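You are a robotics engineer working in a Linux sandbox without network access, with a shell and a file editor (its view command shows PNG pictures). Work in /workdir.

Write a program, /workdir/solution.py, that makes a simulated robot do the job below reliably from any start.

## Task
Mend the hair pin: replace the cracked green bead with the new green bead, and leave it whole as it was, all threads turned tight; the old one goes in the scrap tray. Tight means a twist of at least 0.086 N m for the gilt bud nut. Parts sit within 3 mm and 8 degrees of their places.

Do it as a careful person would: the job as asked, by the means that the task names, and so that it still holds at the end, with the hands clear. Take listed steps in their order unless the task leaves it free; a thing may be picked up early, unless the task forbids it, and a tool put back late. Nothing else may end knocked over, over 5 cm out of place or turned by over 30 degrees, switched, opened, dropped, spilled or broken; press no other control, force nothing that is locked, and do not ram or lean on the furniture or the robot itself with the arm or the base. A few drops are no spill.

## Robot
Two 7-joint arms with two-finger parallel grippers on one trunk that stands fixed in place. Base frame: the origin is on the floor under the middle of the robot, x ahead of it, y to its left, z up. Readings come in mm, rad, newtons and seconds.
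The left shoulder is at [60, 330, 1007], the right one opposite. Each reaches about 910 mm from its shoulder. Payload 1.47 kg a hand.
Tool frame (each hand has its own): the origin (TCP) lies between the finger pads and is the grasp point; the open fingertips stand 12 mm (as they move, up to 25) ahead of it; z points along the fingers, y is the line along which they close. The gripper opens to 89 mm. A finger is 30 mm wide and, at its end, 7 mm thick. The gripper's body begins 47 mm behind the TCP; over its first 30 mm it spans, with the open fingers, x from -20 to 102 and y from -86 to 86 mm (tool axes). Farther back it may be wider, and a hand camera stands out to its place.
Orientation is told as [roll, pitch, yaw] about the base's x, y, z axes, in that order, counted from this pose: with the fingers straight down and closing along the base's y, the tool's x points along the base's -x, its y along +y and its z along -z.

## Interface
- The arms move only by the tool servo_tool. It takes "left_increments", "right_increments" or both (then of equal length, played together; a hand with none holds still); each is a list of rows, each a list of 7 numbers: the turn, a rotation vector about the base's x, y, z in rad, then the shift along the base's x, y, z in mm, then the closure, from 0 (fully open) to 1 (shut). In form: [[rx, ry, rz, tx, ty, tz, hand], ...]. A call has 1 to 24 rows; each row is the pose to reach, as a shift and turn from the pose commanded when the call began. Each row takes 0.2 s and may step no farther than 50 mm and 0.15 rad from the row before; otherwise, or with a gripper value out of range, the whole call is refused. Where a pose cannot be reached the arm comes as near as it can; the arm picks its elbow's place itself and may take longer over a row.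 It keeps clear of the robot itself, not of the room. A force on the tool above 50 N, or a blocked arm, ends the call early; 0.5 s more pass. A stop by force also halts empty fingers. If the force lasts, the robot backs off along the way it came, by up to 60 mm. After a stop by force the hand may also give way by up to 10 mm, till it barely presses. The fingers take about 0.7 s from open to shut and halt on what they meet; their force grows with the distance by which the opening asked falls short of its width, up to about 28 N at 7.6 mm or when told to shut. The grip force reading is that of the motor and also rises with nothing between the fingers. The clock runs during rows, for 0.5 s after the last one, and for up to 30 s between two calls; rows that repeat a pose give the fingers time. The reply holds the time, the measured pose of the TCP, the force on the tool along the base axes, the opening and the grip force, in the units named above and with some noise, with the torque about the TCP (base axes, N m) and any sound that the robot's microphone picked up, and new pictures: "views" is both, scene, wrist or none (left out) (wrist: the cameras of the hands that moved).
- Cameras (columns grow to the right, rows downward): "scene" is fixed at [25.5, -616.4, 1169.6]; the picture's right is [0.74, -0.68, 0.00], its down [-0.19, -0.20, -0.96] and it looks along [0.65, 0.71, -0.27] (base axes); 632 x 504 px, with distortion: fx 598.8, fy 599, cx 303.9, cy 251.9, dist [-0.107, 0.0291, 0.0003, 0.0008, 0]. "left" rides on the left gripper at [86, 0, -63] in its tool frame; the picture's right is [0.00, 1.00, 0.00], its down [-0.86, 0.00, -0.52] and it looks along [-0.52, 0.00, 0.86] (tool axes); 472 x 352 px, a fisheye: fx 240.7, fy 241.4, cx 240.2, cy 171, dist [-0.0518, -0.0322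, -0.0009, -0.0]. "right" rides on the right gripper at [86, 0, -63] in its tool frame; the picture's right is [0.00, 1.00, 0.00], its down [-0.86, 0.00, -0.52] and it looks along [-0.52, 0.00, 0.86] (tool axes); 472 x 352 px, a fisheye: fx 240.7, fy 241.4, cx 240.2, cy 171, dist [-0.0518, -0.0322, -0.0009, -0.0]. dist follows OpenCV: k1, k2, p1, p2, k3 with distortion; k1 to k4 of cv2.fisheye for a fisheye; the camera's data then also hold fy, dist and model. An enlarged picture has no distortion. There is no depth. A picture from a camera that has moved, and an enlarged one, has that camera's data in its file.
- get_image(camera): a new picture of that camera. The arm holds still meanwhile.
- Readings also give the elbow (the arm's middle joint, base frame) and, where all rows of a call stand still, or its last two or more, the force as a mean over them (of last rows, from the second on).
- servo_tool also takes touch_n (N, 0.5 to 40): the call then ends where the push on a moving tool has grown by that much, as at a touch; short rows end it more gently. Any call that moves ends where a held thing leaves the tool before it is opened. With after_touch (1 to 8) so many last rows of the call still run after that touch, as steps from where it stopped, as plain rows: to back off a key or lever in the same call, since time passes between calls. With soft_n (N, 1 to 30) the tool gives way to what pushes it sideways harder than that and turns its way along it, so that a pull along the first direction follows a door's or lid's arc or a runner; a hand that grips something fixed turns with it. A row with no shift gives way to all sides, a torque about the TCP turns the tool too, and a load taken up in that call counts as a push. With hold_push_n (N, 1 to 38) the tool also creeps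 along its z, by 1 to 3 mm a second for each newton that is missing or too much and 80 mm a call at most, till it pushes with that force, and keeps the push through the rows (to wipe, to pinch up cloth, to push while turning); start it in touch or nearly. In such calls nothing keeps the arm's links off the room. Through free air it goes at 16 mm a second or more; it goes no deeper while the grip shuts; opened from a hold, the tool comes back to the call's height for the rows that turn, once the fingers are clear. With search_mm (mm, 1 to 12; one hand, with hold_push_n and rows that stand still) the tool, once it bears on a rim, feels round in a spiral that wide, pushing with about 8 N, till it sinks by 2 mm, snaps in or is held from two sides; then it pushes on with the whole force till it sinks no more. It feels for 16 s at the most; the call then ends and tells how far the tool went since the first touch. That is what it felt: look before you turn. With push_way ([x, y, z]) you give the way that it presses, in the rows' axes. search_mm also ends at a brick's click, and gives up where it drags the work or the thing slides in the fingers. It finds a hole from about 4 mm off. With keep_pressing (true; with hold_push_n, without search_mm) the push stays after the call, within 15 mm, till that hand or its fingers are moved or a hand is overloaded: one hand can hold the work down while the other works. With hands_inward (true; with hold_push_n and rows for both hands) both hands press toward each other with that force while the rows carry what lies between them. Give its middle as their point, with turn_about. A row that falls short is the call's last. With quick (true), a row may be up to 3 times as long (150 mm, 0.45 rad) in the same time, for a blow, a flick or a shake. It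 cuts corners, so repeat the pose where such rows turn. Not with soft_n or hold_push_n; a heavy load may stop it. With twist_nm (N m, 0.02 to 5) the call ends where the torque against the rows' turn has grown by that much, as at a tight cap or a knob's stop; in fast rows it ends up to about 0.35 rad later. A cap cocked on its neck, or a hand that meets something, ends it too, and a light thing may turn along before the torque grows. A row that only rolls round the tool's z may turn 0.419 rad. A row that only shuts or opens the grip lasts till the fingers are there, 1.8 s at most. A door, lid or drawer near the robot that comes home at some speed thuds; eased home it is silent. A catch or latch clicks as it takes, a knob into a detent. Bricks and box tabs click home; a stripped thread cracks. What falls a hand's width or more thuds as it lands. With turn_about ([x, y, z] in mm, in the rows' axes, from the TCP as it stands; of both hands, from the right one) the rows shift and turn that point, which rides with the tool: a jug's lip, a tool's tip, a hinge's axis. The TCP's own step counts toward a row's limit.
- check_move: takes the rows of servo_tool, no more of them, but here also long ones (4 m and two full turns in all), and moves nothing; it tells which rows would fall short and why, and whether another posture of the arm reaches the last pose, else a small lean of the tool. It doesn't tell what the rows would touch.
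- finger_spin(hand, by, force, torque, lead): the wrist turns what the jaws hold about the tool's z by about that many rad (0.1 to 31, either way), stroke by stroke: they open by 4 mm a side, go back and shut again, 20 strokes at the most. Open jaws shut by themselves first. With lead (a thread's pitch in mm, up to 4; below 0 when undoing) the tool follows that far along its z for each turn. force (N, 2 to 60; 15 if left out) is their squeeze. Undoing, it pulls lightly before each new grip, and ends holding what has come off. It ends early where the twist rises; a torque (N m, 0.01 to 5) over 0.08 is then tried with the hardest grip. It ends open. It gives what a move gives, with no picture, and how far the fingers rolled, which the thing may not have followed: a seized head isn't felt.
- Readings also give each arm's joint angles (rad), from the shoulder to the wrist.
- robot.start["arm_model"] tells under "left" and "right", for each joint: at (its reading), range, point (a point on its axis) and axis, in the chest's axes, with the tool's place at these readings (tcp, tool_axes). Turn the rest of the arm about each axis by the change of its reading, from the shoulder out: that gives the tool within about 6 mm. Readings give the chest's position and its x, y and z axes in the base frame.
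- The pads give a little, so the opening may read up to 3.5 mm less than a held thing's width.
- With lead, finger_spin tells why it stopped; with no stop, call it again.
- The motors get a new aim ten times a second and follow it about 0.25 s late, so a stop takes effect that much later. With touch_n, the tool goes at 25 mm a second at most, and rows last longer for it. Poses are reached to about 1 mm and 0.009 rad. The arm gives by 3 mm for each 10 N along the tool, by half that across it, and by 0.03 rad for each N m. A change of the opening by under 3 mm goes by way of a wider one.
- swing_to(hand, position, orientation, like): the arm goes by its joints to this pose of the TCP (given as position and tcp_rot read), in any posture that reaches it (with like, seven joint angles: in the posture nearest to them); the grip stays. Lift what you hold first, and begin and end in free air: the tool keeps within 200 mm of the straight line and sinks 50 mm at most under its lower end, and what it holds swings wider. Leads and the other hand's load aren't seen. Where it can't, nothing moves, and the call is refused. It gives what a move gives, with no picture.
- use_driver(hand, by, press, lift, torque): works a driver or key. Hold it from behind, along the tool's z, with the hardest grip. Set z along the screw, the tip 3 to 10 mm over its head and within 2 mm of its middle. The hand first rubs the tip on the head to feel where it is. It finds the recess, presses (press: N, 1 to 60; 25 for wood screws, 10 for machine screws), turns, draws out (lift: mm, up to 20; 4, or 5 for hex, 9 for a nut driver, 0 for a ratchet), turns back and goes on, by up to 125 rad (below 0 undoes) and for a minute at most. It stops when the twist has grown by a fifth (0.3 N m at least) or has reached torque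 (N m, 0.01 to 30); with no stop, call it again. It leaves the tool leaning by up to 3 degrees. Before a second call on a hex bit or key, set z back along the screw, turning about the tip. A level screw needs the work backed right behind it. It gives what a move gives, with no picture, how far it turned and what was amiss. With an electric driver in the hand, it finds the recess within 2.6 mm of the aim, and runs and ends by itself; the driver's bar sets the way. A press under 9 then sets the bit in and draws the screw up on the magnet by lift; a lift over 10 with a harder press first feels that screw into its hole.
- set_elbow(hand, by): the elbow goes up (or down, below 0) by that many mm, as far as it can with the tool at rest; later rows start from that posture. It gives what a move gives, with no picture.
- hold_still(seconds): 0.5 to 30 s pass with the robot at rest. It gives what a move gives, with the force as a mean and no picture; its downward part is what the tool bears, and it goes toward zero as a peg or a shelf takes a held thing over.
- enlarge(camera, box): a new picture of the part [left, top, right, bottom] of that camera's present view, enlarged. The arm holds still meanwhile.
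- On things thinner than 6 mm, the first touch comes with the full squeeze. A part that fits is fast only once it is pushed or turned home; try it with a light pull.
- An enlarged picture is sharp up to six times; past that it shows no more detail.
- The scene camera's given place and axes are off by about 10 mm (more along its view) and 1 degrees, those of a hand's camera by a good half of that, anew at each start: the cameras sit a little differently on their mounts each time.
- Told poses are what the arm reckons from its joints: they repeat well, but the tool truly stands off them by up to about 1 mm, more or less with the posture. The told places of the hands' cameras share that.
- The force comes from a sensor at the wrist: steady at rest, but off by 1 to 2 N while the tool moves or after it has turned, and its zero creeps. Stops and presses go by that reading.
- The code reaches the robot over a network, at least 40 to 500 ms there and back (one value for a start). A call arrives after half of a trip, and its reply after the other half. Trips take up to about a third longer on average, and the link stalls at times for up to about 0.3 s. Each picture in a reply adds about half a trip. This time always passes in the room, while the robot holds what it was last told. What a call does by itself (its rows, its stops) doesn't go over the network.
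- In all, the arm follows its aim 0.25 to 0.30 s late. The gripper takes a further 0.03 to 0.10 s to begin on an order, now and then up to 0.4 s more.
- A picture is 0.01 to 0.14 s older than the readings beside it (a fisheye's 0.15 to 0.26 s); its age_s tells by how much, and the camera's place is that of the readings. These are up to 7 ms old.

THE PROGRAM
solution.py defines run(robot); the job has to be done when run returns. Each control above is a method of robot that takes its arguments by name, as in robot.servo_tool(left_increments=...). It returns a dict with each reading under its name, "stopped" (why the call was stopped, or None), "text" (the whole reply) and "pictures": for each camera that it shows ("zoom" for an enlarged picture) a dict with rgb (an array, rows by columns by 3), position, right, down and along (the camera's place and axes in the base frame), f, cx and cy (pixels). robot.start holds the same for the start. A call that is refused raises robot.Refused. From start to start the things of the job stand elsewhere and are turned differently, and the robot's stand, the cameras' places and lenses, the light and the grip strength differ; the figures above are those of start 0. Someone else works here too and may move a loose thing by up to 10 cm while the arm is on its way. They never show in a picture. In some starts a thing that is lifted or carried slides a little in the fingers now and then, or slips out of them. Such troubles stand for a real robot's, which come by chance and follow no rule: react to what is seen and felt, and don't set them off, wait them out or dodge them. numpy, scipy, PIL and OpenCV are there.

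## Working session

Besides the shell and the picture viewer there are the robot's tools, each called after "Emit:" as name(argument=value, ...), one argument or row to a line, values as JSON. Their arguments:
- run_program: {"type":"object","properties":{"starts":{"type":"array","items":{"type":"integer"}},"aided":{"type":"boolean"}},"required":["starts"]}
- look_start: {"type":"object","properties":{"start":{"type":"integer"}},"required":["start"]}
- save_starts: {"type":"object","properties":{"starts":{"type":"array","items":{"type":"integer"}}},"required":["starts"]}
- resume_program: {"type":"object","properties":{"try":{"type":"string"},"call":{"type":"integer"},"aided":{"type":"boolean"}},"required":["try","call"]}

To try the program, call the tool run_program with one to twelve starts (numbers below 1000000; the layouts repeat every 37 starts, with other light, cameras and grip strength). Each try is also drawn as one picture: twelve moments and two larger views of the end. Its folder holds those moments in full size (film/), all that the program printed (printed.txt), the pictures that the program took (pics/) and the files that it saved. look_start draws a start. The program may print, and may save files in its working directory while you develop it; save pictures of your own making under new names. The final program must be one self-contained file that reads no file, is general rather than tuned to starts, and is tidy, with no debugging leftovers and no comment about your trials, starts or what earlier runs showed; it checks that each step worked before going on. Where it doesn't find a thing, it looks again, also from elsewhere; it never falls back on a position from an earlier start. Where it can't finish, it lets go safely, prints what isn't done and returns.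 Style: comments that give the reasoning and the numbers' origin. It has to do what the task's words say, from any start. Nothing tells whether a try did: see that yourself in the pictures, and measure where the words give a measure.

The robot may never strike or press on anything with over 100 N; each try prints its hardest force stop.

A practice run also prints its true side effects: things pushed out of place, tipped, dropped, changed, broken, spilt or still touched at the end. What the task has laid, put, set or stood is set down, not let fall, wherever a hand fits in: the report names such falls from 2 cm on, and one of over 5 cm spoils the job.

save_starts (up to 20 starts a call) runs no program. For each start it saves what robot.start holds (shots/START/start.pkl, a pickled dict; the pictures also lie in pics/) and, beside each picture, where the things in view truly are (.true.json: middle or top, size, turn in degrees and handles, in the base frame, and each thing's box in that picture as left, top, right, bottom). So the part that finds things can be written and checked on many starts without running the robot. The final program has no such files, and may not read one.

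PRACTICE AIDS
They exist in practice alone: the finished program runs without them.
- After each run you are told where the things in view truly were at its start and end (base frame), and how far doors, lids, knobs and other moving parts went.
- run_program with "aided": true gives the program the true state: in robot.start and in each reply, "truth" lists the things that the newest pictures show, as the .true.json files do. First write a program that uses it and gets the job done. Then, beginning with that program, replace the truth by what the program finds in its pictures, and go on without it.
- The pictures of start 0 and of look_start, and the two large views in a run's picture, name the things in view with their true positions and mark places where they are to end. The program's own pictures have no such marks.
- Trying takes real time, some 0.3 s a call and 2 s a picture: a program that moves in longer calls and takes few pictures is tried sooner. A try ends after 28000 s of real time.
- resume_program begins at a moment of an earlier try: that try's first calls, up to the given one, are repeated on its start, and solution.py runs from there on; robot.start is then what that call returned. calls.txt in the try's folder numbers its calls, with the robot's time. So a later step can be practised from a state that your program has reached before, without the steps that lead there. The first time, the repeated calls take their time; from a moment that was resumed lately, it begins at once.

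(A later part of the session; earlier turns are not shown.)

```bash
cd /workdir; cat src/b_vision.py
```

```text
# ---------------------------------------------------------------------------------- pictures

def unit(vector):
    return vector / np.linalg.norm(vector)


def distance(a, b):
    return np.linalg.norm(np.subtract(a, b), axis=-1)


def direction(angle):
    return np.array([np.cos(angle), np.sin(angle)])


def wrapped(angle):
    return (angle + np.pi) % (2 * np.pi) - np.pi


def ramp(value, zero_at, one_at):
    return np.clip((value - zero_at) / (one_at - zero_at), 0, 1).astype(np.float32)


def grid(xs, ys):
    return np.stack(np.meshgrid(xs, ys, indexing="ij"), -1)


def raised(xy, z):
    """Points of the plane, lifted to z."""
    xy = np.asarray(xy, float)
    return np.concatenate([xy, np.full((*xy.shape[:-1], 1), z)], -1)


def peak(scores):
    return np.unravel_index(scores.argmax(), scores.shape)


# A tone is (log red/green, log green/blue, log green), so that a colour cast or another
# exposure only shifts it. This is the bench's wood in a light that leaves the tray neutral.
WOOD = np.array([0.24, 0.29, 4.5])


def tones(rgb):
    red, green, blue = np.moveaxis(np.log(rgb.astype(np.float32) + 6), -1, 0)
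    return np.stack([red - green, green - blue, green], -1)


def likeness(tone, colour):
    """From 0 to 1: how well tones answer to a colour's name."""
    redder, yellower, light = np.moveaxis(tone, -1, 0)
    if colour == "green":
        return ramp(redder, 0.0, -0.4) * ramp(yellower, 0.0, 0.2)
    if colour == "blue":
        return ramp(np.maximum(yellower, yellower + redder), -0.05, -0.4)
    if colour == "red":
        return ramp(redder, 0.4, 0.75) * ramp(yellower, 0.55, 0.3)
    if colour == "gilt":
        return ramp(yellower, 0.4, 0.65) * ramp(redder, 0.7, 0.5)
    if colour == "wood":
        return ramp(distance(tone[..., :2], WOOD[:2]), 0.22, 0.12)
    # White and grey differ from the black fingers only in lightness.
    darkest = WOOD[2] + {"white": 0.0, "grey": -0.55}[colour]
    return ramp(np.hypot(redder, yellower), 0.24, 0.12) * ramp(light, darkest, darkest + 0.25)


class View:
    """A picture with its camera."""

    def __init__(self, picture):
        self.rgb = picture["rgb"]
        self.position = np.array(picture["position"], float)
        self.axes = np.column_stack([picture[key] for key in ("right", "down", "along")])
        self.focal = np.array([picture["f"], picture.get("fy", picture["f"])])
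        self.centre = np.array([picture["cx"], picture["cy"]])
        self.fisheye = picture.get("model") == "fisheye"
        self.dist = np.r_[picture.get("dist", []), np.zeros(5)]
        self.cast = np.zeros(3)
        self.edge_maps = {}

    def pixels(self, points):
        local = (points - self.position) @ self.axes
        sideways = np.linalg.norm(local[..., :2], axis=-1, keepdims=True) + 1e-9
        angle = np.arctan2(sideways, local[..., 2:])
        if self.fisheye:
            radius = angle * np.polyval([*self.dist[3::-1], 1], angle ** 2)
        else:
            radius = np.tan(angle) * np.polyval([*self.dist[[4, 1, 0]], 1], np.tan(angle) ** 2)
        pixels = local[..., :2] / sideways * radius * self.focal + self.centre
        return np.where(angle < 1.15, pixels, -1e4)  # farther out the lens formulas fold back

    def ray(self, pixel):
        """The line of sight of a pixel of an enlarged picture, which has no distortion."""
        return unit(self.axes @ np.r_[(pixel - self.centre) / self.focal, 1.0])

    def tones_at(self, points):
        pixels = self.pixels(points).astype(np.float32)
        return tones(cv2.remap(self.rgb, pixels, None, cv2.INTER_LINEAR)) - self.cast

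    def shows(self, colour, points):
        """How much of a colour is seen at each point of a two-way table of points."""
        return likeness(self.tones_at(points), colour)

    def edges(self, blur):
        """Edges as complex numbers: twice the gradient's angle, and a strength that levels off
        at 1, so that neither the contrast nor which side is the lighter matters much."""
        if blur not in self.edge_maps:
            image = cv2.GaussianBlur(np.sqrt(self.rgb.astype(np.float32) + 10), (0, 0), blur)
            down, right = np.gradient(image, axis=(0, 1))
            strength = np.sqrt((right ** 2 + down ** 2).sum(2)) + 1e-6
            doubled = ((right + 1j * down) ** 2).sum(2)
            self.edge_maps[blur] = doubled / (strength * (strength + 0.5 / blur))
        return self.edge_maps[blur]

    def slide(self, outline, origin, reach, blur=1.5):
        """Slides an outline over the picture by up to reach mm. Returns its origin's pixel
        where it agrees best with the edges, and that agreement (1 at the most)."""
        points, tangents = outline[:, :3] + origin, outline[:, 3:]
        pixels = self.pixels(points)
        along = (self.pixels(points + 0.05 * tangents) - pixels) @ [1, 1j]
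        weights = -np.exp(-2j * np.angle(along)).astype(np.complex64) / len(points)
        margin = int(reach * self.focal[0] / distance(origin, self.position)) + 2
        size = 2 * margin + 1
        edges = np.pad(self.edges(blur), size)
        scores = np.zeros((size, size), np.float32)
        for (u, v), weight in zip(np.round(pixels).astype(int) + size - margin, weights):
            if 0 <= u < edges.shape[1] - size and 0 <= v < edges.shape[0] - size:
                scores += (edges[v:v + size, u:u + size] * weight).real
        v, u = peak(scores)
        return self.pixels(origin) + [u - margin, v - margin], float(scores[v, u])

    def fit_level(self, outline, origin, reach):
        """Where a thing of known height stands, and how well it fits there."""
        for span in (reach, 1.0):  # the second pass has the perspective right
            pixel, score = self.slide(outline, origin, span)
            ray = self.ray(pixel)
            origin = self.position + ray * (origin[2] - self.position[2]) / ray[2]
        return origin, score

    def fit_free(self, outline, origin, reach, depths, blur=1.2):
        """The same for a thing whose distance has to come from its size in the picture."""
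        away = unit(origin - self.position)
        fits = [(*self.slide(outline, origin + away * d, reach, blur), d) for d in depths]
        pixel, score, depth = max(fits, key=lambda fit: fit[1])
        return self.position + self.ray(pixel) * (distance(origin, self.position) + depth), score


# An outline is a table of edge points, each with its tangent: [x, y, z, tx, ty, tz].

def line(start, end, count):
    tangent = unit(np.subtract(end, start))
    return np.column_stack([np.linspace(start, end, count), np.tile(tangent, (count, 1))])


def arc(radius, z, count, middle=0.0, half_angle=np.pi):
    cos, sin = direction(middle + half_angle * np.linspace(-1, 1, count, endpoint=False))
    return np.column_stack([radius * cos, radius * sin, np.full(count, z), -sin, cos, 0 * cos])


def finger_outline(opening):
    """The fingers as their camera sees them, in the tool frame, when about 50 mm apart."""
    lines = []
    for side in (-1, 1):
        pad, back, knuckle = side * (opening / 2 + np.array([0.0, 7.3, 14.1]))
        lines += [line((10, pad, 21.2), (-12, pad, 21.2), 20),
                  line((-14.5, pad, 17), (-14.5, pad, -11), 30),
                  line((15, pad + 3 * side, 21.3), (15, back - side, 21.3), 14),
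                  line((15, back, 19), (15, back, 7), 12),
                  line((7.5, knuckle - 3 * side, 11.5), (7.5, knuckle - 0.4 * side, 11.5), 8),
                  line((7.5, knuckle, 10.5), (7.5, knuckle, -2.5), 12)]
    return np.vstack(lines)


def upright_outline(part, to_camera):
    """An upright part's edges, counted from the middle of its underside."""
    if part is not NUT:
        girth = part.height if part.span > part.width else part.height / 2  # hub top or equator
        return np.vstack([arc(part.width / 2 - 0.1, girth, 30 if part is FLUTED else 80),
                          arc(CHAMFER_RADIUS, part.height, 30), arc(BORE_RADIUS, part.height, 40)])
    tip, radius = arc(NUT_PROFILE[-1][0], NUT.height, 30), NUT.width / 2 - 0.1
    if unit(to_camera)[2] > 0.9:
        return np.vstack([tip, arc(radius, COLLAR_RIM, 70)])
    # Seen aslant, the far side of the rim is hidden and the collar's lower edge shows instead.
    facing = np.arctan2(to_camera[1], to_camera[0])
    return np.vstack([tip, arc(radius, COLLAR_RIM, 50, facing, 2.2),
                      arc(radius, COLLAR_FOOT, 30, facing, 1.0)])


def lying_outline(part, tilt, top):
    """A fallen part's edges as seen from above, counted from the middle of its grip, when its
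    top points in the given direction."""
    if tilt == ON_BUD:
        edges = [arc(BORE_RADIUS, 0, 40), arc(11, COLLAR_FOOT, 50), arc(11, COLLAR_RIM, 25, np.pi, 1.5)]
    else:
        heights = np.linspace(0, 1, 5)  # a bead is a barrel, three quarters as wide at its ends
        barrel = np.column_stack([(1 - (heights - 0.5) ** 2) * part.width / 2, heights * part.height])
        half = [(0, radius, z) for radius, z in (NUT_PROFILE if part is NUT else barrel)]
        corners = np.vstack([half, np.multiply(half[::-1], (1, -1, 1)), half[:1]])
        edges = [line(a, b, int(1.5 * distance(a, b))) for a, b in zip(corners, corners[1:])]
    outline = np.vstack(edges)
    outline[:, 2] -= (COLLAR_FOOT + COLLAR_RIM) / 2 if part is NUT else part.height / 2
    return Rotation.from_euler("ZY", [top, tilt]).apply(outline.reshape(-1, 3)).reshape(-1, 6)


def find_upright(view, part, guess, reach):
    """The middle of the part's underside, if it stands upright near the guess; else None."""
    base, score = view.fit_level(upright_outline(part, view.position - guess), guess, reach)
    face = base + arc(5.5, 0.7 * part.height, 24)[None, :, :3]
    # True fits score 0.35 to 0.8; grain, glints or a part on its side give 0.25 at the most.
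    return base if score > 0.29 and view.shows(part.colour, face).mean() > 0.35 else None


def find_turn(view, part, base):
    """The direction of one of an upright part's pearls or flutes."""
    count, radius, height, half_angle = KNOBS[part]

    def agreement(turn):
        knobs = [arc(KNOB_RADIUS, height, 12, angle, half_angle) + [*radius * direction(angle), 0, 0, 0, 0]
                 for angle in turn + np.arange(count) * 2 * np.pi / count]
        return view.slide(np.vstack(knobs), base, 0.5)[1]

    return max(np.radians(np.arange(0, 360 / count)), key=agreement)


def find_lying(view, part, guess):
    """A bead or the nut that has fallen over near the guess: the middle of its grip, and its
    tilt with the direction of its top. None if there is none."""
    fits = [(*view.fit_level(lying_outline(part, tilt, top), guess + part.width / 2 * UP, 15), tilt, top)
            for tilt in ([ON_SIDE, ON_BUD] if part is NUT else [ON_SIDE])
            for top in np.radians(np.arange(-180, 180 if part is NUT else 0, 6))]
    middle, score, *lie = max(fits, key=lambda fit: fit[1])
    # The leaflet's white edge can match a bead's outline too, but its colour goes on beyond it.
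    inside, outside = (view.shows(part.colour, middle + arc(radius, 0, 24)[None, :, :3]).mean()
                       for radius in (4, part.width / 2 + 7))
    return (middle[:2], lie) if score > 0.28 and inside > 0.35 and outside < 0.25 else None


def find_stack(views, plane, levels, slack):
    """Finds the upright row of gilt, blue, gilt, red and green that the hair pin is; the
    leaflet's drawings are too small to match it. Each view may be off by slack cells.
    Returns the pin's place, the bench's level and the mean vote of the views."""
    total = 0.0
    for view in views:
        votes = np.ones((len(levels), *plane.shape[:2]), np.float32)
        for part in (NUT, BLUE, LARGE_RING, RED, CRACKED):
            # From above, each part's top is hidden by the next: its colour shows low down.
            votes *= [view.shows(part.colour, raised(plane, level + part.seat + 2)) + 0.05
                      for level in levels]
        total = total + gaussian_filter(maximum_filter(votes ** 0.2, 2 * slack + 1), 2)
    level, row, column = peak(total)
    return plane[row, column], levels[level], total.max() / len(views)


class BenchMap:
    """Views of the bench redrawn as from straight above. Whatever stands tall, the hand too,
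    lands elsewhere on the map in each view; only what is low agrees among them."""

    CELL = 2.0

    def __init__(self, views, pin, level):
        self.views, self.pin, self.level = views, pin, level
        self.plane = pin + grid(np.arange(-230, 160, self.CELL), np.arange(-600, 600, self.CELL))
        self.wood = self.layers("wood", 0).max(0)
        self.bare = cv2.medianBlur((self.wood > 0.5).astype(np.uint8), 3)

    def layers(self, colour, height):
        points = raised(self.plane, self.level + height)
        return np.array([view.shows(colour, points) for view in self.views])

    def offsets(self, reach):
        steps = np.arange(-(reach // self.CELL), reach // self.CELL + 1) * self.CELL
        return grid(steps, steps)

    @staticmethod
    def share(layer, shape):
        """The layer's mean under a shape, for every place of the shape."""
        return cv2.filter2D(layer, -1, np.float32(shape / shape.sum()), borderType=cv2.BORDER_REPLICATE)

    def depth(self, mask):
        """How far a mask reaches round each cell."""
        return cv2.distanceTransform(mask, cv2.DIST_L2, 5) * self.CELL

    def bulky(self):
        """Points on whatever is wider than the tray. Behind the pin that is the leaflet, 420 mm
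        wide, which rises at 60 degrees; anything else may be a pot with steep walls."""
        disc = np.uint8(distance(self.offsets(42), 0) <= 42)
        depth = self.depth(cv2.morphologyEx(1 - self.bare, cv2.MORPH_OPEN, disc))[::4, ::4]
        points = raised(self.plane[::4, ::4], self.level)
        ahead, aside = np.moveaxis(points[..., :2] - self.pin, -1, 0)
        covered = (depth > 0) & (ahead > -60)  # nearer, it is the floor before the bench
        slope = (points + depth[..., None] * np.tan(np.pi / 3) * UP)[covered]
        foot = points[covered & (depth < 12) & (abs(aside) > 250)]
        return np.vstack([slope, *(foot + height * UP for height in range(10, 160, 14))])

    def tray(self, near=None):
        """The middle of a grey oblong of the tray's size with wood round it, or None."""
        # It is widest at the rim, so its outline is truest on a plane just below that.
        wood, grey = (self.layers(colour, TRAY_RIM - 5).max(0) for colour in ("wood", "grey"))
        grey *= 1 - wood
        best = np.zeros_like(grey)
        offsets = self.offsets(TRAY_LENGTH)
        for turn in np.radians(np.arange(0, 180, 7.5)):
            outside = np.maximum(abs(offsets @ direction(turn)) - TRAY_LENGTH / 2,
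                                 abs(offsets @ direction(turn + np.pi / 2)) - TRAY_WIDTH / 2)
            inner = self.share(grey - wood, outside < 0)
            best = np.maximum(best, inner * self.share(wood, (outside > 2) & (outside < 14)))
        # A corner of the leaflet or of the floor has wood on two sides only, and stays under
        # one half. From close by, the hand hides some of the wood round the tray too.
        if near is not None:
            best = best + 0.2 * (distance(self.plane, near) < 15)
        return self.plane[peak(best)] if best.max() > 0.5 else None

    def patches(self, part):
        """Places with a patch of the part's colour and size, the likeliest first."""
        outside = distance(self.offsets(part.span / 2 + 12), 0) - part.span / 2
        inner, outer = outside < -1, (outside > 3) & (outside < 11)
        scores = np.array([np.clip(self.share(layer, inner) - 1.5 * self.share(layer, outer), 0, 1)
                           for layer in self.layers(part.colour, part.height / 2)])
        score = scores.mean(0) * (1 - self.share(self.wood, outside < -part.span / 4))
        score *= 0.5 + 0.5 * self.share(self.wood, outer)
        tops = (score == maximum_filter(score, 11)) & (score > 0.15)
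        return self.plane[tops][np.argsort(-score[tops])]
```

```bash
cd /workdir; cat src/c_hand.py
```

```text
# ------------------------------------------------------------------------------------ motion

def tool_axes(heading, lean):
    """The tool's axes when the fingers lean from straight down toward the heading, with the
    camera on their upper side."""
    return Rotation.from_euler("ZY", [heading + np.pi, lean]).as_matrix() @ FINGERS_DOWN


def usual_lean(part):
    """The nut has to be held along the axis that the wrist turns about."""
    return 0.0 if part is NUT else LEAN


def grip_point(lean):
    return CORNER if lean > 0 else FINGERTIP


def rolled(axes, angle):
    return axes @ Rotation.from_euler("z", angle).as_matrix()


def turn_between(start, end):
    return Rotation.from_matrix(end @ start.T).as_rotvec()


def blend(start, end, share):
    """The pose, a pair of position and axes, that lies a share of the way from start to end."""
    turn = Rotation.from_rotvec(share * turn_between(start[1], end[1])).as_matrix()
    return start[0] + share * (end[0] - start[0]), turn @ start[1]


def hand_gap(pose, opening, points):
    """The least distance of the points from the hand, taken as boxes in (x, |y|, z)."""
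    half = opening / 2
    boxes = np.array([[(-15, half, -20), (15, half + 8, 26)],     # finger
                      [(-8, half, -20), (8, half + 15, 14)],      # its back
                      [(-15, half, -47), (15, half + 18, -18)],   # knuckle
                      [(-8, half, -47), (8, half + 33, -26)],     # links
                      [(-8, half, -78), (8, half + 51, -36)],
                      [(-38, 0, -250), (38, 52, -47)],            # body
                      [(-57, 0, -122), (0, 18, -82)],             # block on its back
                      [(0, 0, -130), (108, 20, -55)]])            # camera
    local = (points - pose[0]) @ pose[1]
    local[:, 1] = abs(local[:, 1])
    return min(distance(local, np.clip(local, *box)).min(initial=np.inf) for box in boxes)


class Hand:
    """One arm with its gripper and camera."""

    def __init__(self, robot, side):
        self.robot, self.side, self.reply = robot, side, robot.start
        self.aim = self.measured()  # rows count from the commanded pose, which no reply tells
        self.opening = FULL_OPENING
        model = robot.start["arm_model"][side]
        self.roll_sense = np.sign(np.dot(model["axis"][-1], model["tool_axes"][2]))
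        self.lens = self.in_tool_frame(View(robot.start["pictures"][side]))
        self.told_places = [self.lens.position]  # of the camera, in the tool frame; they scatter
        self.camera_place, self.camera_turn = self.lens.position, np.eye(3)  # as it truly sits

    def read(self, name):
        return self.reply[f"{self.side}_{name}"]

    def measured(self):
        axes = Rotation.from_euler("xyz", self.read("tcp_rot")).as_matrix() @ FINGERS_DOWN
        return np.array(self.read("position"), float), axes

    def holds(self, part):
        """Told to shut, the fingers stand apart by about the part's width or height."""
        return self.opening == 0 and self.read("opening") > min(part.width, part.height) - 4

    def out_of_posture(self):
        """Long turning draws the elbow inward, which would let the wrist straighten and flip."""
        joints = self.read("joint angles")
        return joints[2] < 0.4 or joints[5] < 0.25

    def play(self, poses, **options):
        closure = 1 - self.opening / FULL_OPENING
        rows = [[*map(float, turn_between(self.aim[1], axes)), *map(float, position - self.aim[0]), closure]
                for position, axes in poses]
        self.reply = self.robot.servo_tool(**{f"{self.side}_increments": rows}, **options)
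        stopped = self.reply["stopped"]
        if stopped or distance(self.measured()[0], poses[-1][0]) > 6:
            self.aim = self.measured()
            return stopped or "the arm fell short of its aim"
        # The arm rests some 0.4 mm off its aim, so only a little of each reading is taken over.
        self.aim = blend(poses[-1], self.measured(), 0.2)
        return None

    def follow(self, legs, **options):
        """Goes along legs of (pose, mm per row). Returns why it stopped early, or None."""
        poses = [self.aim]
        for end, step in legs:
            start = poses[-1]
            count = int(max(distance(start[0], end[0]) / step,
                            np.linalg.norm(turn_between(start[1], end[1])) / 0.13) + 0.95)
            poses += [blend(start, end, (i + 1) / count) for i in range(count)]
        poses = poses[1:] + [legs[-1][0]]  # a last row at rest lets the arm catch up
        for first in range(0, len(poses), 24):
            stopped = self.play(poses[first:first + 24], **options)
            if stopped:
                return stopped
        return None

    def move(self, *poses, step=40):
        stopped = self.follow([(pose, step) for pose in poses])
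        if stopped:
            raise Setback(stopped)

    def shifted(self, shift):
        return self.aim[0] + shift, self.aim[1]

    def lower(self, pose, slowly, force=3.0):
        """Goes down to the pose or to a touch, creeping over the last mm given by slowly, since
        a stop takes a quarter of a second. Returns how far above the pose it ended."""
        legs = [(pose, 1.2)]
        if self.aim[0][2] > pose[0][2] + slowly:
            legs.insert(0, ((pose[0] + slowly * UP, pose[1]), 4.0))
        self.follow(legs, touch_n=force)
        return self.measured()[0][2] - pose[0][2]

    def set_fingers(self, opening):
        self.opening = opening
        self.play([self.aim])

    def swing(self, pose):
        orientation = Rotation.from_matrix(pose[1] @ FINGERS_DOWN).as_euler("xyz")
        self.reply = self.robot.swing_to(hand=self.side, position=pose[0].tolist(),
                                         orientation=orientation.tolist(), like=POSTURE)
        self.aim = self.measured()

    def press_and_roll(self, angle):
        """Rolls the tool while it presses lightly, keeping the grip."""
        position, axes = self.aim
        self.play([(position, rolled(axes, share * angle)) for share in np.linspace(0, 1, 22)],
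                  hold_push_n=4.0)
        self.aim = self.measured()

    def is_held_down(self):
        """Tries with a light pull whether what the fingers hold is fast."""
        start = self.aim[0]
        self.follow([(self.shifted(12 * UP), 1.2)], touch_n=7.0)
        return self.measured()[0][2] - start[2] < 3

    def spin(self, way, **options):
        """Turns what is between the fingers (way 1 does up, -1 undoes) until something stops
        it. Returns how far the fingers turned, in rad, and why they stopped."""
        turned = 0.0
        for _ in range(5):  # a call makes about 16 rad, and the thread has 40
            self.reply = self.robot.finger_spin(hand=self.side, by=31.0 * way,
                                                lead=THREAD_LEAD * way, **options)
            turned += abs(self.reply.get("fingers rolled", 0.0))
            if self.reply["stopped"]:
                break
        self.aim = self.measured()
        self.opening = 0 if self.read("finger_force") > 8 else self.read("opening")
        return turned, self.reply["stopped"] or "it kept turning"

    def roll(self):
        return self.read("joint angles")[-1]

    def roll_to(self, angle):
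        """Rolls the wrist to an angle of its last joint; the short way may cross its stop."""
        position, axes = self.aim
        roll = (angle - self.roll()) * self.roll_sense
        self.move((position, rolled(axes, roll / 2)), (position, rolled(axes, roll)))

    def in_tool_frame(self, view):
        position, axes = self.measured()
        view.position, view.axes = (view.position - position) @ axes, axes.T @ view.axes
        return view

    def look(self, point=None, radius=0.0):
        """A picture from the hand's camera: all of it, or enlarged round a point."""
        position, axes = self.measured()
        if point is None:
            view = View(self.robot.get_image(camera=self.side)["pictures"][self.side])
        else:
            sight = (point - position) @ axes - self.camera_place
            middle = self.lens.pixels(self.lens.position + sight @ self.camera_turn)
            half = int(np.clip(radius * self.lens.focal[0] / np.linalg.norm(sight), 40, 120))
            u, v = np.clip(middle, half, np.subtract(self.lens.rgb.shape[1::-1], half + 1))
            box = [int(edge) for edge in (u - half, v - half, u + half, v + half)]
            view = View(self.robot.enlarge(camera=self.side, box=box)["pictures"]["zoom"])
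        self.told_places.append((view.position - position) @ axes)
        view.position += axes @ (self.camera_place - np.median(self.told_places, 0))
        view.axes = axes @ self.camera_turn @ axes.T @ view.axes
        return view

    def calibrate_on_fingers(self):
        """Finds the camera's true place and roll from where the fingers show. True if it did."""
        self.set_fingers(50)
        self.camera_place, self.camera_turn = self.lens.position, np.eye(3)
        outline = finger_outline(self.read("opening"))
        middle = outline[:, :3].mean(0)
        view = self.in_tool_frame(self.look(self.aim[0] + self.aim[1] @ middle, 43))
        view.position, told_axes = self.camera_place, view.axes
        rough, _ = view.fit_free(outline, np.zeros(3), 18, np.arange(-24, 25, 3), blur=2.5)
        fits = []
        for roll in np.radians(np.arange(-2, 2.1, 0.25)):
            turn = Rotation.from_rotvec(roll * unit(middle - view.position)).as_matrix()
            view.axes = turn @ told_axes
            fits.append((*view.fit_free(outline, rough, 1.5, np.arange(-4, 4.1, 0.5)), turn))
        seen, score, self.camera_turn = max(fits, key=lambda fit: fit[1])
        self.camera_place = self.camera_place - seen
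        return score > 0.5

    def tilt_camera(self, turn):
        """Corrects the camera by a small turn (base axes) about the fingers, which stay put."""
        turn = Rotation.from_rotvec(turn @ self.aim[1]).as_matrix()
        fingers = finger_outline(50)[:, :3].mean(0)
        self.camera_place = fingers + turn @ (self.camera_place - fingers)
        self.camera_turn = turn @ self.camera_turn
```

```bash
cd /workdir; head -c 29000 src/d_job.py
```

```text
# --------------------------------------------------------------------------------------- job

class Job:
    def __init__(self, robot):
        self.robot = robot
        self.hand = self.shoulder = None
        self.pin = self.level = self.tray = self.bench = None
        self.cast = np.zeros(3)
        self.stack = [NUT, *BEADS_AND_RINGS, CRACKED]  # what is on the pin, from the top down
        self.places = {}         # where each part was last known to be
        self.turns = {part: [] for part in KNOBS}  # as seen on the pin, from first to last
        self.carried = None
        self.overview = None     # the bench as last seen from over the pin

    # -- poses and paths

    def heading(self, xy):
        away = xy - self.shoulder
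        return np.arctan2(away[1], away[0]) + np.sign(self.shoulder[1]) * OUTWARD

    def point(self, xy, height):
        return raised(xy, self.level + height)

    def pose(self, xy, height, lean=LEAN, heading=None):
        """The pose that puts the grip at this place and height."""
        axes = tool_axes(self.heading(xy) if heading is None else heading, lean)
        return self.point(xy, height) - axes @ grip_point(lean), axes

    def grip_place(self, pose):
        """Where the grip is in a pose, as a place and a height."""
        position, axes = pose
        point = position + axes @ grip_point(axes[2, 0] - 0.1)
        return point[:2], point[2] - self.level

    def at_height(self, height):
        """The pose straight above or below the present one."""
        return self.hand.shifted((height - self.grip_place(self.hand.aim)[1]) * UP)

    def clear_height(self):
        """At this height the fingers, and a part in them, pass over the pin."""
        return (NUT.seat + NUT.height + 4 if NUT in self.stack else PIN_TIP) + 12

    def reaches(self, xy, lean, heading=None):
        position, axes = self.pose(xy, self.clear_height(), lean, heading)
        return distance(position + axes @ WRIST, raised(self.shoulder, SHOULDER_HEIGHT)) < REACH

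    def route(self, xy, height, lean, heading):
        """Up, across and down; on a short way, only across and down."""
        start, over = self.grip_place(self.hand.aim)
        end = self.pose(xy, height, lean, heading)
        if distance(start, xy) > 25 or np.linalg.norm(turn_between(self.hand.aim[1], end[1])) > 0.1:
            over = max(over, self.clear_height())
        return self.at_height(over), self.pose(xy, max(height, min(over, self.clear_height())), lean, heading), end

    def travel(self, xy, height=None, lean=LEAN, heading=None):
        self.hand.move(*self.route(xy, height or self.clear_height(), lean, heading))

    def come_down(self, xy, height, lean=LEAN, heading=None):
        """Travels, but feels its way down. Returns how far above the height it ended."""
        *over, end = self.route(xy, height, lean, heading)
        self.hand.move(*over)
        return self.hand.lower(end, slowly=3, force=4.0)

    def regain_posture(self):
        """Sets the elbow out again if it has drifted, in free air before the pin."""
        if self.hand.out_of_posture():
            rest = self.pose(self.pin - [130, 0], 240, SURVEY_LEAN)
            self.hand.follow([(self.at_height(self.clear_height()), 40)])
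            self.hand.follow([(rest, 40)])
            self.hand.swing(rest)

    def tall_points(self):
        """Points on the vise, on the pin with what is on it, and on the leaflet and its like."""
        # The hand comes from above, so each thing on the pin counts as a column down to the bench.
        columns = [(25, VISE_TOP), (13, NEW.seat), (BORE_RADIUS, PIN_TIP),
                   *((part.span / 2, part.seat + part.height) for part in self.stack)]
        pin = [arc(radius, z, 16)[:, :3] + self.point(self.pin, 0)
               for radius, top in columns for z in np.arange(top, 0, -8)]
        bulky = self.bench.bulky()
        return np.vstack([*pin, bulky[bulky[:, 0] > self.pin[0] - 60]])  # nearer, it is the floor

    def low_points(self, part, xy):
        """Points on whatever else stands on the bench near a part."""
        off = distance(self.bench.plane, xy)
        cells = self.bench.plane[(self.bench.bare == 0) & (off > part.span / 2 + 8) & (off < 70)]
        others = [arc(other.span / 2, other.height / 2, 24)[:, :3] + self.point(place, 0)
                  for other, place in self.places.items() if other is not part]
        return np.vstack([self.point(cells, 15), *others])

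    def approach(self, part, xy, leans=(LEAN, SURVEY_LEAN, 0.0)):
        """The lean and the heading, as near the usual ones as may be, with which the open hand
        can come down on a part; empty if there are none."""
        tall, low, opening = self.tall_points(), self.low_points(part, xy), part.width + 10
        choices = [(-np.inf, ())]
        for lean in leans:
            inmost = -20 if lean == LEAN else -100  # leaning fully, it would meet the singular pose
            for swerve in np.radians(np.arange(inmost, 51, 10)):
                heading = self.heading(xy) + np.sign(self.shoulder[1]) * swerve
                pose = self.pose(xy, part.lift, lean, heading)
                gap = hand_gap(pose, opening, tall)
                if gap > 4 and self.reaches(xy, lean, heading):
                    # Room for the fingers counts most; another lean costs a second grip.
                    worth = 6 * min(hand_gap(pose, opening, low), 4) + min(gap, 15) - 4 * abs(swerve)
                    choices.append((worth - 12 * (lean != usual_lean(part)), (lean, heading)))
        return max(choices)[1]

    def free_spot(self, part, lean):
        """A bare spot for a part, where the hand can work at this lean: beside the pin, so that
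        the hand passes it, and back from the bench's edge if there is room."""
        room = max(part.span / 2, part.width / 2 + 19) + 10  # with the open fingers, and to spare
        foremost = 10 if lean == LEAN else -40  # an upright hand's camera stands out toward the leaflet
        for bench in self.maps():
            spots = bench.plane[::4, ::4][bench.depth(bench.bare)[::4, ::4] > room]
            for other, place in self.places.items():
                spots = spots[distance(spots, place) > room + max(other.span / 2, 20)]
            ahead, aside = (spots - self.pin).T
            spots = spots[(ahead < foremost) & (abs(aside) > 100)]
            cost = distance(spots, self.pin) + 2 * np.maximum(self.pin[0] - 60 - spots[:, 0], 0)
            tall = self.tall_points()
            for spot in spots[np.argsort(cost)]:
                if self.reaches(spot, lean) and hand_gap(self.pose(spot, 0, lean), part.width, tall) > 30:
                    return spot
        raise Setback(f"no room on the bench for the {part.name}")

    # -- looking

    def look(self, point=None, radius=0.0):
        view = self.hand.look(point, radius)
        view.cast = self.cast
        return view

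    def look_from(self, ahead, aside):
        self.travel(self.pin + [ahead, aside], 215, SURVEY_LEAN)
        return self.look()

    def survey(self, wide=False):
        """Maps the bench from three places in front of the pin, or from three others."""
        stands = ((-70, 260), (-160, 50), (-70, -230)) if wide else ((-130, 170), (-130, 0), (-130, -170))
        own_side = np.sign(self.shoulder[1])
        views = [self.look_from(ahead, own_side * aside) for ahead, aside in stands]
        self.bench = BenchMap(views, self.pin, self.level)
        return self.bench

    def surveys(self):
        return (self.survey(wide) for wide in (False, True))

    def maps(self):
        """The map at hand, then new ones for as long as the caller keeps asking."""
        if self.overview is not None:
            yield self.overview
        yield from self.surveys()

    def find_pin_roughly(self):
        """From the three cameras as they stand; good to about 4 cm."""
        plane = grid(np.arange(450, 900, 4.0), np.arange(-500, 500, 4.0))  # the arms' reach
        pictures = self.robot.start["pictures"]
        for _ in range(3):
            views = [View(picture) for picture in pictures.values()]
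            self.pin, self.level, vote = find_stack(views, plane, np.arange(660, 790, 4.0), slack=3)
            if vote > 0.25:
                return
            pictures = {name: self.robot.get_image(camera=name)["pictures"][name] for name in pictures}
        raise Setback("the hair pin is not to be seen")

    def bring_arm(self):
        """Brings the nearer arm to the bench and calibrates its camera."""
        side, other, sign = ("left", "right", 1) if self.pin[1] > 0 else ("right", "left", -1)
        self.shoulder = np.array([60.0, 330.0 * sign])
        idle = Hand(self.robot, other)
        idle.follow([((np.array([330.0, -330.0 * sign, 1170.0]), idle.aim[1]), 40)])  # out of the way
        self.hand = Hand(self.robot, side)
        self.hand.swing(self.pose(self.pin - [130, 0], 240, SURVEY_LEAN))
        for aside in (170, 80, 0):  # another background, should one be too dark
            self.travel(self.pin + [-130, sign * aside], 215, SURVEY_LEAN)
            if self.hand.calibrate_on_fingers():
                return
        raise Setback("the hand's camera does not show the fingers clearly")

    def find_things(self):
        """Finds the pin to a few mm, the tray and the new bead, before anything is undone."""
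        self.hand.opening = 12  # nearly shut, the fingers hide less
        views = []
        for bench in self.surveys():
            views += bench.views
            # Most of what lies beside and before the pin is wood, which gives the colour cast.
            wood = self.point(self.pin + grid(np.arange(-90, 20, 5), np.arange(-250, 250, 5)), 0)
            self.cast += np.median([view.tones_at(wood) for view in views], (0, 1, 2)) - WOOD
            near = self.pin + grid(np.arange(-90, 90, 2.0), np.arange(-60, 60, 2.0))
            pin, level, vote = find_stack(views, near, self.level + np.arange(-60, 60, 2.0), slack=0)
            if vote < 0.18:  # what is not there gets 0.05 to 0.12
                continue
            self.pin, self.level = pin, level
            self.bench = self.overview = BenchMap(views, pin, level)
            self.tray, beads = self.bench.tray(), self.bench.patches(NEW)
            if self.tray is not None and len(beads):
                self.places[NEW] = beads[0]
                return
        raise Setback("the pin, the scrap tray or the new bead is not to be seen")

    def feel_bench(self):
        """Takes the bench's level by a light touch, since the fingers work 1 mm above it."""
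        spot = self.free_spot(BLUE, LEAN)
        self.hand.opening = 22
        self.travel(spot, 25)
        if not 1 < self.hand.lower(self.pose(spot, -12), slowly=20) < 24:
            raise Setback("the bench is not where it was seen")
        self.level += self.grip_place(self.hand.measured())[1]

    def measure_pin(self):
        """Takes the pin's axis from the nut, seen from two heights. If the nut seems to move
        between them, the camera is tilted by that much."""
        self.hand.opening = 50
        heights, seen = np.array([80.0, 0.0]) + self.clear_height(), []
        for height in heights:
            for aside in (0, 4, -4):
                self.travel(self.pin + [0, aside], height)
                guess = self.point(self.pin, NUT.seat)
                base = find_upright(self.look(guess + COLLAR_RIM * UP, 26), NUT, guess, 10)
                if base is not None:
                    seen.append(base)
                    break
            else:
                raise Setback("the nut does not show on the pin")
        drift = (seen[0] - seen[1]) / (heights[0] - heights[1])
        self.hand.tilt_camera(np.cross(UP, drift))
        # The camera was set true at the fingers' middle, 16 mm above their corner.
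        self.pin = (seen[1] - drift * (heights[1] + 16 - NUT.seat - COLLAR_RIM))[:2]
        self.places.update({part: self.pin for part in self.stack})

    def seen_on_pin(self, part):
        """Looks whether the part is uppermost on the pin, and notes how it is turned."""
        self.hand.opening = part.width + 10
        self.travel(self.pin)
        seat = self.point(self.pin, part.seat)
        view = self.look(seat, 25)
        base = find_upright(view, part, seat, 4)
        if base is None and part is NUT:
            base = find_upright(view, part, seat + THREAD_LENGTH * UP, 4)
        self.stack = [other for other in self.stack if other is not part]
        if base is None:
            return False
        self.stack.insert(0, part)
        if part in KNOBS:
            self.turns[part].append(find_turn(view, part, base))
        return True

    def likely_places(self, part):
        """Where the part was last known to be, then wherever fresh maps show its like."""
        last = self.places[part]
        if distance(last, self.pin) > 40:
            yield last
        for bench in self.surveys():
            others = [place for other, place in self.places.items() if other is not part]
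            patches = [xy for xy in bench.patches(part) if distance(others, xy).min() > 14]
            yield from [xy for xy in patches if self.approach(part, xy)][:3]

    def ground(self, xy):
        return TRAY_FLOOR if distance(xy, self.tray) < TRAY_WIDTH / 2 + 5 else 0.0

    def locate(self, part):
        """Finds the part on the bench, from right above it. Returns its place and, if it has
        fallen over, how it lies."""
        for xy in self.likely_places(part):
            for _ in range(3):
                self.hand.opening = part.width + 14
                way = self.approach(part, xy, [LEAN])
                if way:
                    self.come_down(xy, HOVER, *way)
                else:  # it is hemmed in
                    self.travel(xy)
                guess = self.point(xy, self.ground(xy))
                view = self.look(guess + 8 * UP, 32)
                base = find_upright(view, part, guess, 15)
                found = (base[:2], None) if base is not None else find_lying(view, part, guess)
                if found is None:
                    break
                if distance(found[0], xy) < 4:
                    return found
                xy = found[0]
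        raise Setback(f"the {part.name} is not to be found")

    def seen_in_hand(self, part):
        """How far the carried part stands from the pin's axis."""
        xy, height = self.grip_place(self.hand.measured())
        guess = self.point(xy, height - part.lift)
        base = find_upright(self.look(guess + 0.6 * part.height * UP, 22), part, guess, 7)
        self.check_hold(part)
        if base is None:
            raise Setback(f"the {part.name} sits askew in the fingers")
        return base[:2] - self.pin

    # -- taking

    def check_hold(self, part):
        if not self.hand.holds(part):
            self.let_go(part)
            raise Setback(f"the {part.name} is not in the fingers")

    def grip(self, part, xy, height, lean=LEAN, heading=None):
        """Comes down on the part with open fingers and shuts them."""
        self.hand.opening = part.width + 10
        if self.come_down(xy, height, lean, heading) > 2.5:
            raise Setback(f"something is in the way of the {part.name}")
        self.hand.set_fingers(0)
        self.carried = part
        self.check_hold(part)

    def stand_over_nut(self):
        """From the look at the nut, stands the hand upright with the nut between its fingers."""
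        self.hand.opening = 42
        self.hand.move(self.pose(self.pin, NUT.seat + 19, 0.0))
        # The light pulls of the undoing work the fingers some 2 mm up the nut.
        if self.hand.lower(self.pose(self.pin, NUT.seat + NUT.lift - 2, 0.0), slowly=0, force=4.0) > 3:
            raise Setback("something is in the way of the nut")

    def leave_nut(self, roll):
        """Rises from the pin's tip and undoes the roll that turning has left in the wrist."""
        self.hand.move(self.at_height(PIN_TIP + 12), step=4)
        self.hand.roll_to(roll)

    def unscrew(self):
        self.stand_over_nut()
        roll = self.hand.roll()
        _, why = self.hand.spin(-1)
        self.carried = NUT
        self.leave_nut(roll)
        if not self.hand.holds(NUT):
            raise Setback(f"the nut did not come off: {why}")

    def stand_up(self, part, xy, tilt, top):
        """Grips a part that has fallen over with the upright hand, the camera toward its top.
        Leaning the hand then raises the top so far that the part settles on its underside; a
        nut that lies on its bud is first laid on its side. False if the hand has no room."""
        # The nut has a narrow foot and must come nearer to upright, so the hand begins leaning back.
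        lean = BACK_LEAN if part is NUT and tilt == ON_SIDE else 0.0
        height = self.ground(xy) + part.width / 2 - 5 + 9 * np.sin(lean)
        around = np.vstack([self.tall_points(), self.low_points(part, xy)])
        for heading in sorted([top] if part is NUT else [top, top + np.pi], key=np.cos, reverse=True):
            # The part goes near the pads' rear corner, which is the lowest once the hand leans.
            place = xy + 8.5 * direction(heading)
            gap = hand_gap(self.pose(place, height, lean, heading), part.width + 10, around)
            if gap > 3 and self.reaches(place, 0.0) and self.reaches(place, lean, heading):
                break
        else:
            return False
        self.travel(place, lean=0.0)
        usual, sense = self.hand.roll(), self.hand.roll_sense
        roll = np.clip(wrapped(usual + (self.heading(place) - heading) * sense), -ROLL_STOP, ROLL_STOP)
        try:
            self.hand.roll_to(roll)
            self.grip(part, place, height, lean, self.heading(place) - (roll - usual) * sense)
        finally:
            self.hand.move(self.at_height(self.clear_height()))
            self.hand.roll_to(usual)
        raised_by = FLATTEST_LEAN if tilt == ON_SIDE else ON_BUD - ON_SIDE + np.radians(4)
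        self.set_down(part, self.free_spot(part, BACK_LEAN), raised_by)
        return True

    def take_from_bench(self, part):
        for _ in range(5):
            xy, lie = self.locate(part)
            self.places[part] = xy
            if lie and self.stand_up(part, xy, *lie):
                continue
            way = self.approach(part, xy)
            if not way:
                raise Setback(f"the hand has no room to take the {part.name}")
            self.grip(part, xy, self.ground(xy) + part.lift, *way)
            if not lie and way[0] == usual_lean(part):
                return
            # What is hemmed in or far off is first moved to where any grip is possible.
            self.set_down(part, self.free_spot(part, BACK_LEAN), way[0])
        raise Setback(f"the {part.name} does not stay upright")

    def take(self, part):
        """Takes the part from the pin or from the bench, wherever it is."""
        if distance(self.places[part], self.pin) < 15 and self.seen_on_pin(part):
            self.overview = BenchMap([self.look()], self.pin, self.level)
            if part is NUT:
                self.unscrew()
            else:
                self.grip(part, self.pin, part.seat + part.lift)
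                self.hand.move(self.at_height(PIN_TIP + 12), step=8)
            self.stack.remove(part)
        else:
            self.take_from_bench(part)
        self.check_hold(part)

    # -- putting

    def let_go(self, part):
        self.places[part] = self.grip_place(self.hand.aim)[0]
        self.carried = None
        self.hand.set_fingers(part.width + 8)

    def set_down(self, part, xy, lean=LEAN, heading=None):
        self.travel(xy, HOVER, lean, heading)
        self.check_hold(part)
        # Aimed 3 mm too deep; a part that has slid down in the fingers touches a little early.
        if self.hand.lower(self.at_height(self.ground(xy) + part.lift - 3), slowly=9) > 11:
            self.overview = None
            raise Setback(f"the {part.name} did not get down to its place")
        self.let_go(part)
        self.hand.move(self.at_height(HOVER))

    def park(self, part):
        self.set_down(part, self.free_spot(part, usual_lean(part)), usual_lean(part))

    def look_at_tray(self):
        """Finds the tray afresh, from just short of it, where the fingers do not hide it."""
        surveys = self.surveys()
        for _ in range(4):
            self.travel(self.tray - 35 * direction(self.heading(self.tray)), None, SURVEY_LEAN)
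            seen = BenchMap([self.look()], self.pin, self.level).tray(near=self.tray)
            if seen is not None and distance(seen, self.tray) < 30:
                self.tray = seen
                return
            if seen is None:
                seen = next((xy for xy in map(BenchMap.tray, surveys) if xy is not None), self.tray)
            self.tray = seen
        raise Setback("the scrap tray is not to be found")

    def scrap(self, part):
        self.look_at_tray()
        self.set_down(part, self.tray, *self.approach(part, self.tray, [LEAN]))
        view = self.look(self.point(self.tray, TRAY_FLOOR), 45)
        around = self.point(self.tray + grid(*[np.arange(-20, 21, 1.0)] * 2), TRAY_FLOOR + 8)
        if view.shows("green", around).mean() < 0.08 or view.shows("wood", around).mean() > 0.25:
            raise Setback(f"the {part.name} is not in the tray")

    def thread(self, part):
        """Brings the bore over the pin by sight, and slides the part down to its seat."""
        self.travel(self.pin)
        for _ in range(3):
            self.hand.move(self.hand.shifted(raised(-self.seen_in_hand(part), 0.0)))
            if self.hand.lower(self.at_height(PIN_TIP + part.lift - 10), slowly=14, force=4.0) < 2:
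                break
            self.hand.move(self.at_height(self.clear_height()), step=8)
        else:
            raise Setback(f"the {part.name} does not go onto the pin")
        for force in (5.0, 7.0, 9.0, 12.0):  # the bore may rub on the way
            if self.hand.lower(self.at_height(part.seat + part.lift - 1.5), slowly=7, force=force) < 6:
                break
        self.leave_on_pin(part)
        if part in KNOBS:
            self.turn_as_it_was(part)

    def leave_on_pin(self, part):
        self.let_go(part)
        self.hand.move(self.at_height(self.clear_height()), step=20)
        if not self.seen_on_pin(part):
            raise Setback(f"the {part.name} is not on the pin")

    def turn_as_it_was(self, part):
        """Turns a part on the pin until its petals or flutes point as they did at first."""
        count, turns, height = KNOBS[part][0], self.turns[part], part.seat + part.lift
        for _ in range(3):
            off = wrapped(count * (turns[0] - turns[-1])) / count
            if abs(off) < np.radians(4.5):  # 8 are allowed
                return
            self.grip(part, self.pin, height)
            self.hand.move(self.pose(self.pin, height + 1, LEAN, self.heading(self.pin) + off))
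            self.leave_on_pin(part)

    def start_thread(self):
        """Turns the nut on without letting go, since it would tip off the pin if its thread had
        not caught. Half a turn in all; the turn back first helps it to settle over the pin."""
        for back in (1.2, 3.0, 3.0):  # rad; so the wrist stays within its stops
            self.hand.lower(self.at_height(NUT.seat + NUT.lift), slowly=25)
            for angle in (-back, 3.0):
                self.check_hold(NUT)
                self.hand.press_and_roll(angle)
            self.check_hold(NUT)
            if self.hand.is_held_down():
                return
        raise Setback("the nut's thread does not catch")

    def screw_on(self, nut):
        self.travel(self.pin, lean=0.0)
        self.hand.move(self.hand.shifted(raised(-self.seen_in_hand(nut), 0.0)))
        roll = self.hand.roll()
        try:
            self.start_thread()
            turned, why = self.hand.spin(1, torque=TIGHT)
            self.let_go(nut)
            self.stack.insert(0, nut)
        finally:
            self.leave_nut(roll)
        # A nut that is cocked on its thread binds too, but more than two turns before it is down.
        if "torque" not in why or turned / (2 * np.pi) < THREAD_LENGTH / THREAD_LEAD - 2:
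            raise Setback(f"the nut is not tight: {why}")
        self.regain_posture()
        if not self.seen_on_pin(nut):
            raise Setback("the nut is not on the pin")

    # -- the whole

    def bring(self, part, put):
        """Takes a part and puts it somewhere, beginning afresh after each setback."""
        for _ in range(TRIES):
            try:
                self.regain_posture()
                if self.carried is part:  # still held from the last try: grip it anew
                    self.park(part)
                self.take(part)
                put(part)
                return
            except Setback as setback:
                print(f"Trying again, as {setback}.")
                if self.carried is part and not self.hand.holds(part):
                    self.let_go(part)
        raise Setback(f"{TRIES} tries with the {part.name} failed")

    def steps(self):
        """The job's steps, each with its wording."""
        return [(NUT, self.park, "take off the {}"),
                *((part, self.park, "take off the {}") for part in BEADS_AND_RINGS),
                (CRACKED, self.scrap, "put the {} in the scrap tray"),
                *((part, self.thread, "thread the {}") for part in (NEW, *BEADS_AND_RINGS[::-1])),
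                (NUT, self.screw_on, "screw the {} tight")]

    def withdraw(self):
        """Sets down whatever is still held and takes the hand away from the work."""
        if self.carried is not None and self.hand.holds(self.carried):
            self.park(self.carried)
        if self.hand is not None:
            self.travel(self.pin + [-130, np.sign(self.shoulder[1]) * 150], 230, SURVEY_LEAN)


def run(robot):
    job = Job(robot)
    steps = job.steps()
    try:
        job.find_pin_roughly()
        job.bring_arm()
        job.find_things()
        job.feel_bench()
        job.measure_pin()
        while steps:
            job.bring(*steps[0][:2])
            steps.pop(0)
        print("The hair pin is mended, and the cracked bead is in the scrap tray.")
    except (Setback, robot.Refused) as trouble:
        print(f"Stopped, as {trouble}.")
        print("Not done: " + "; ".join(words.format(part.name) for part, _, words in steps) + ".")
    try:
        job.withdraw()
    except (Setback, robot.Refused) as trouble:
        print(f"The hand could not withdraw, as {trouble}.")
```

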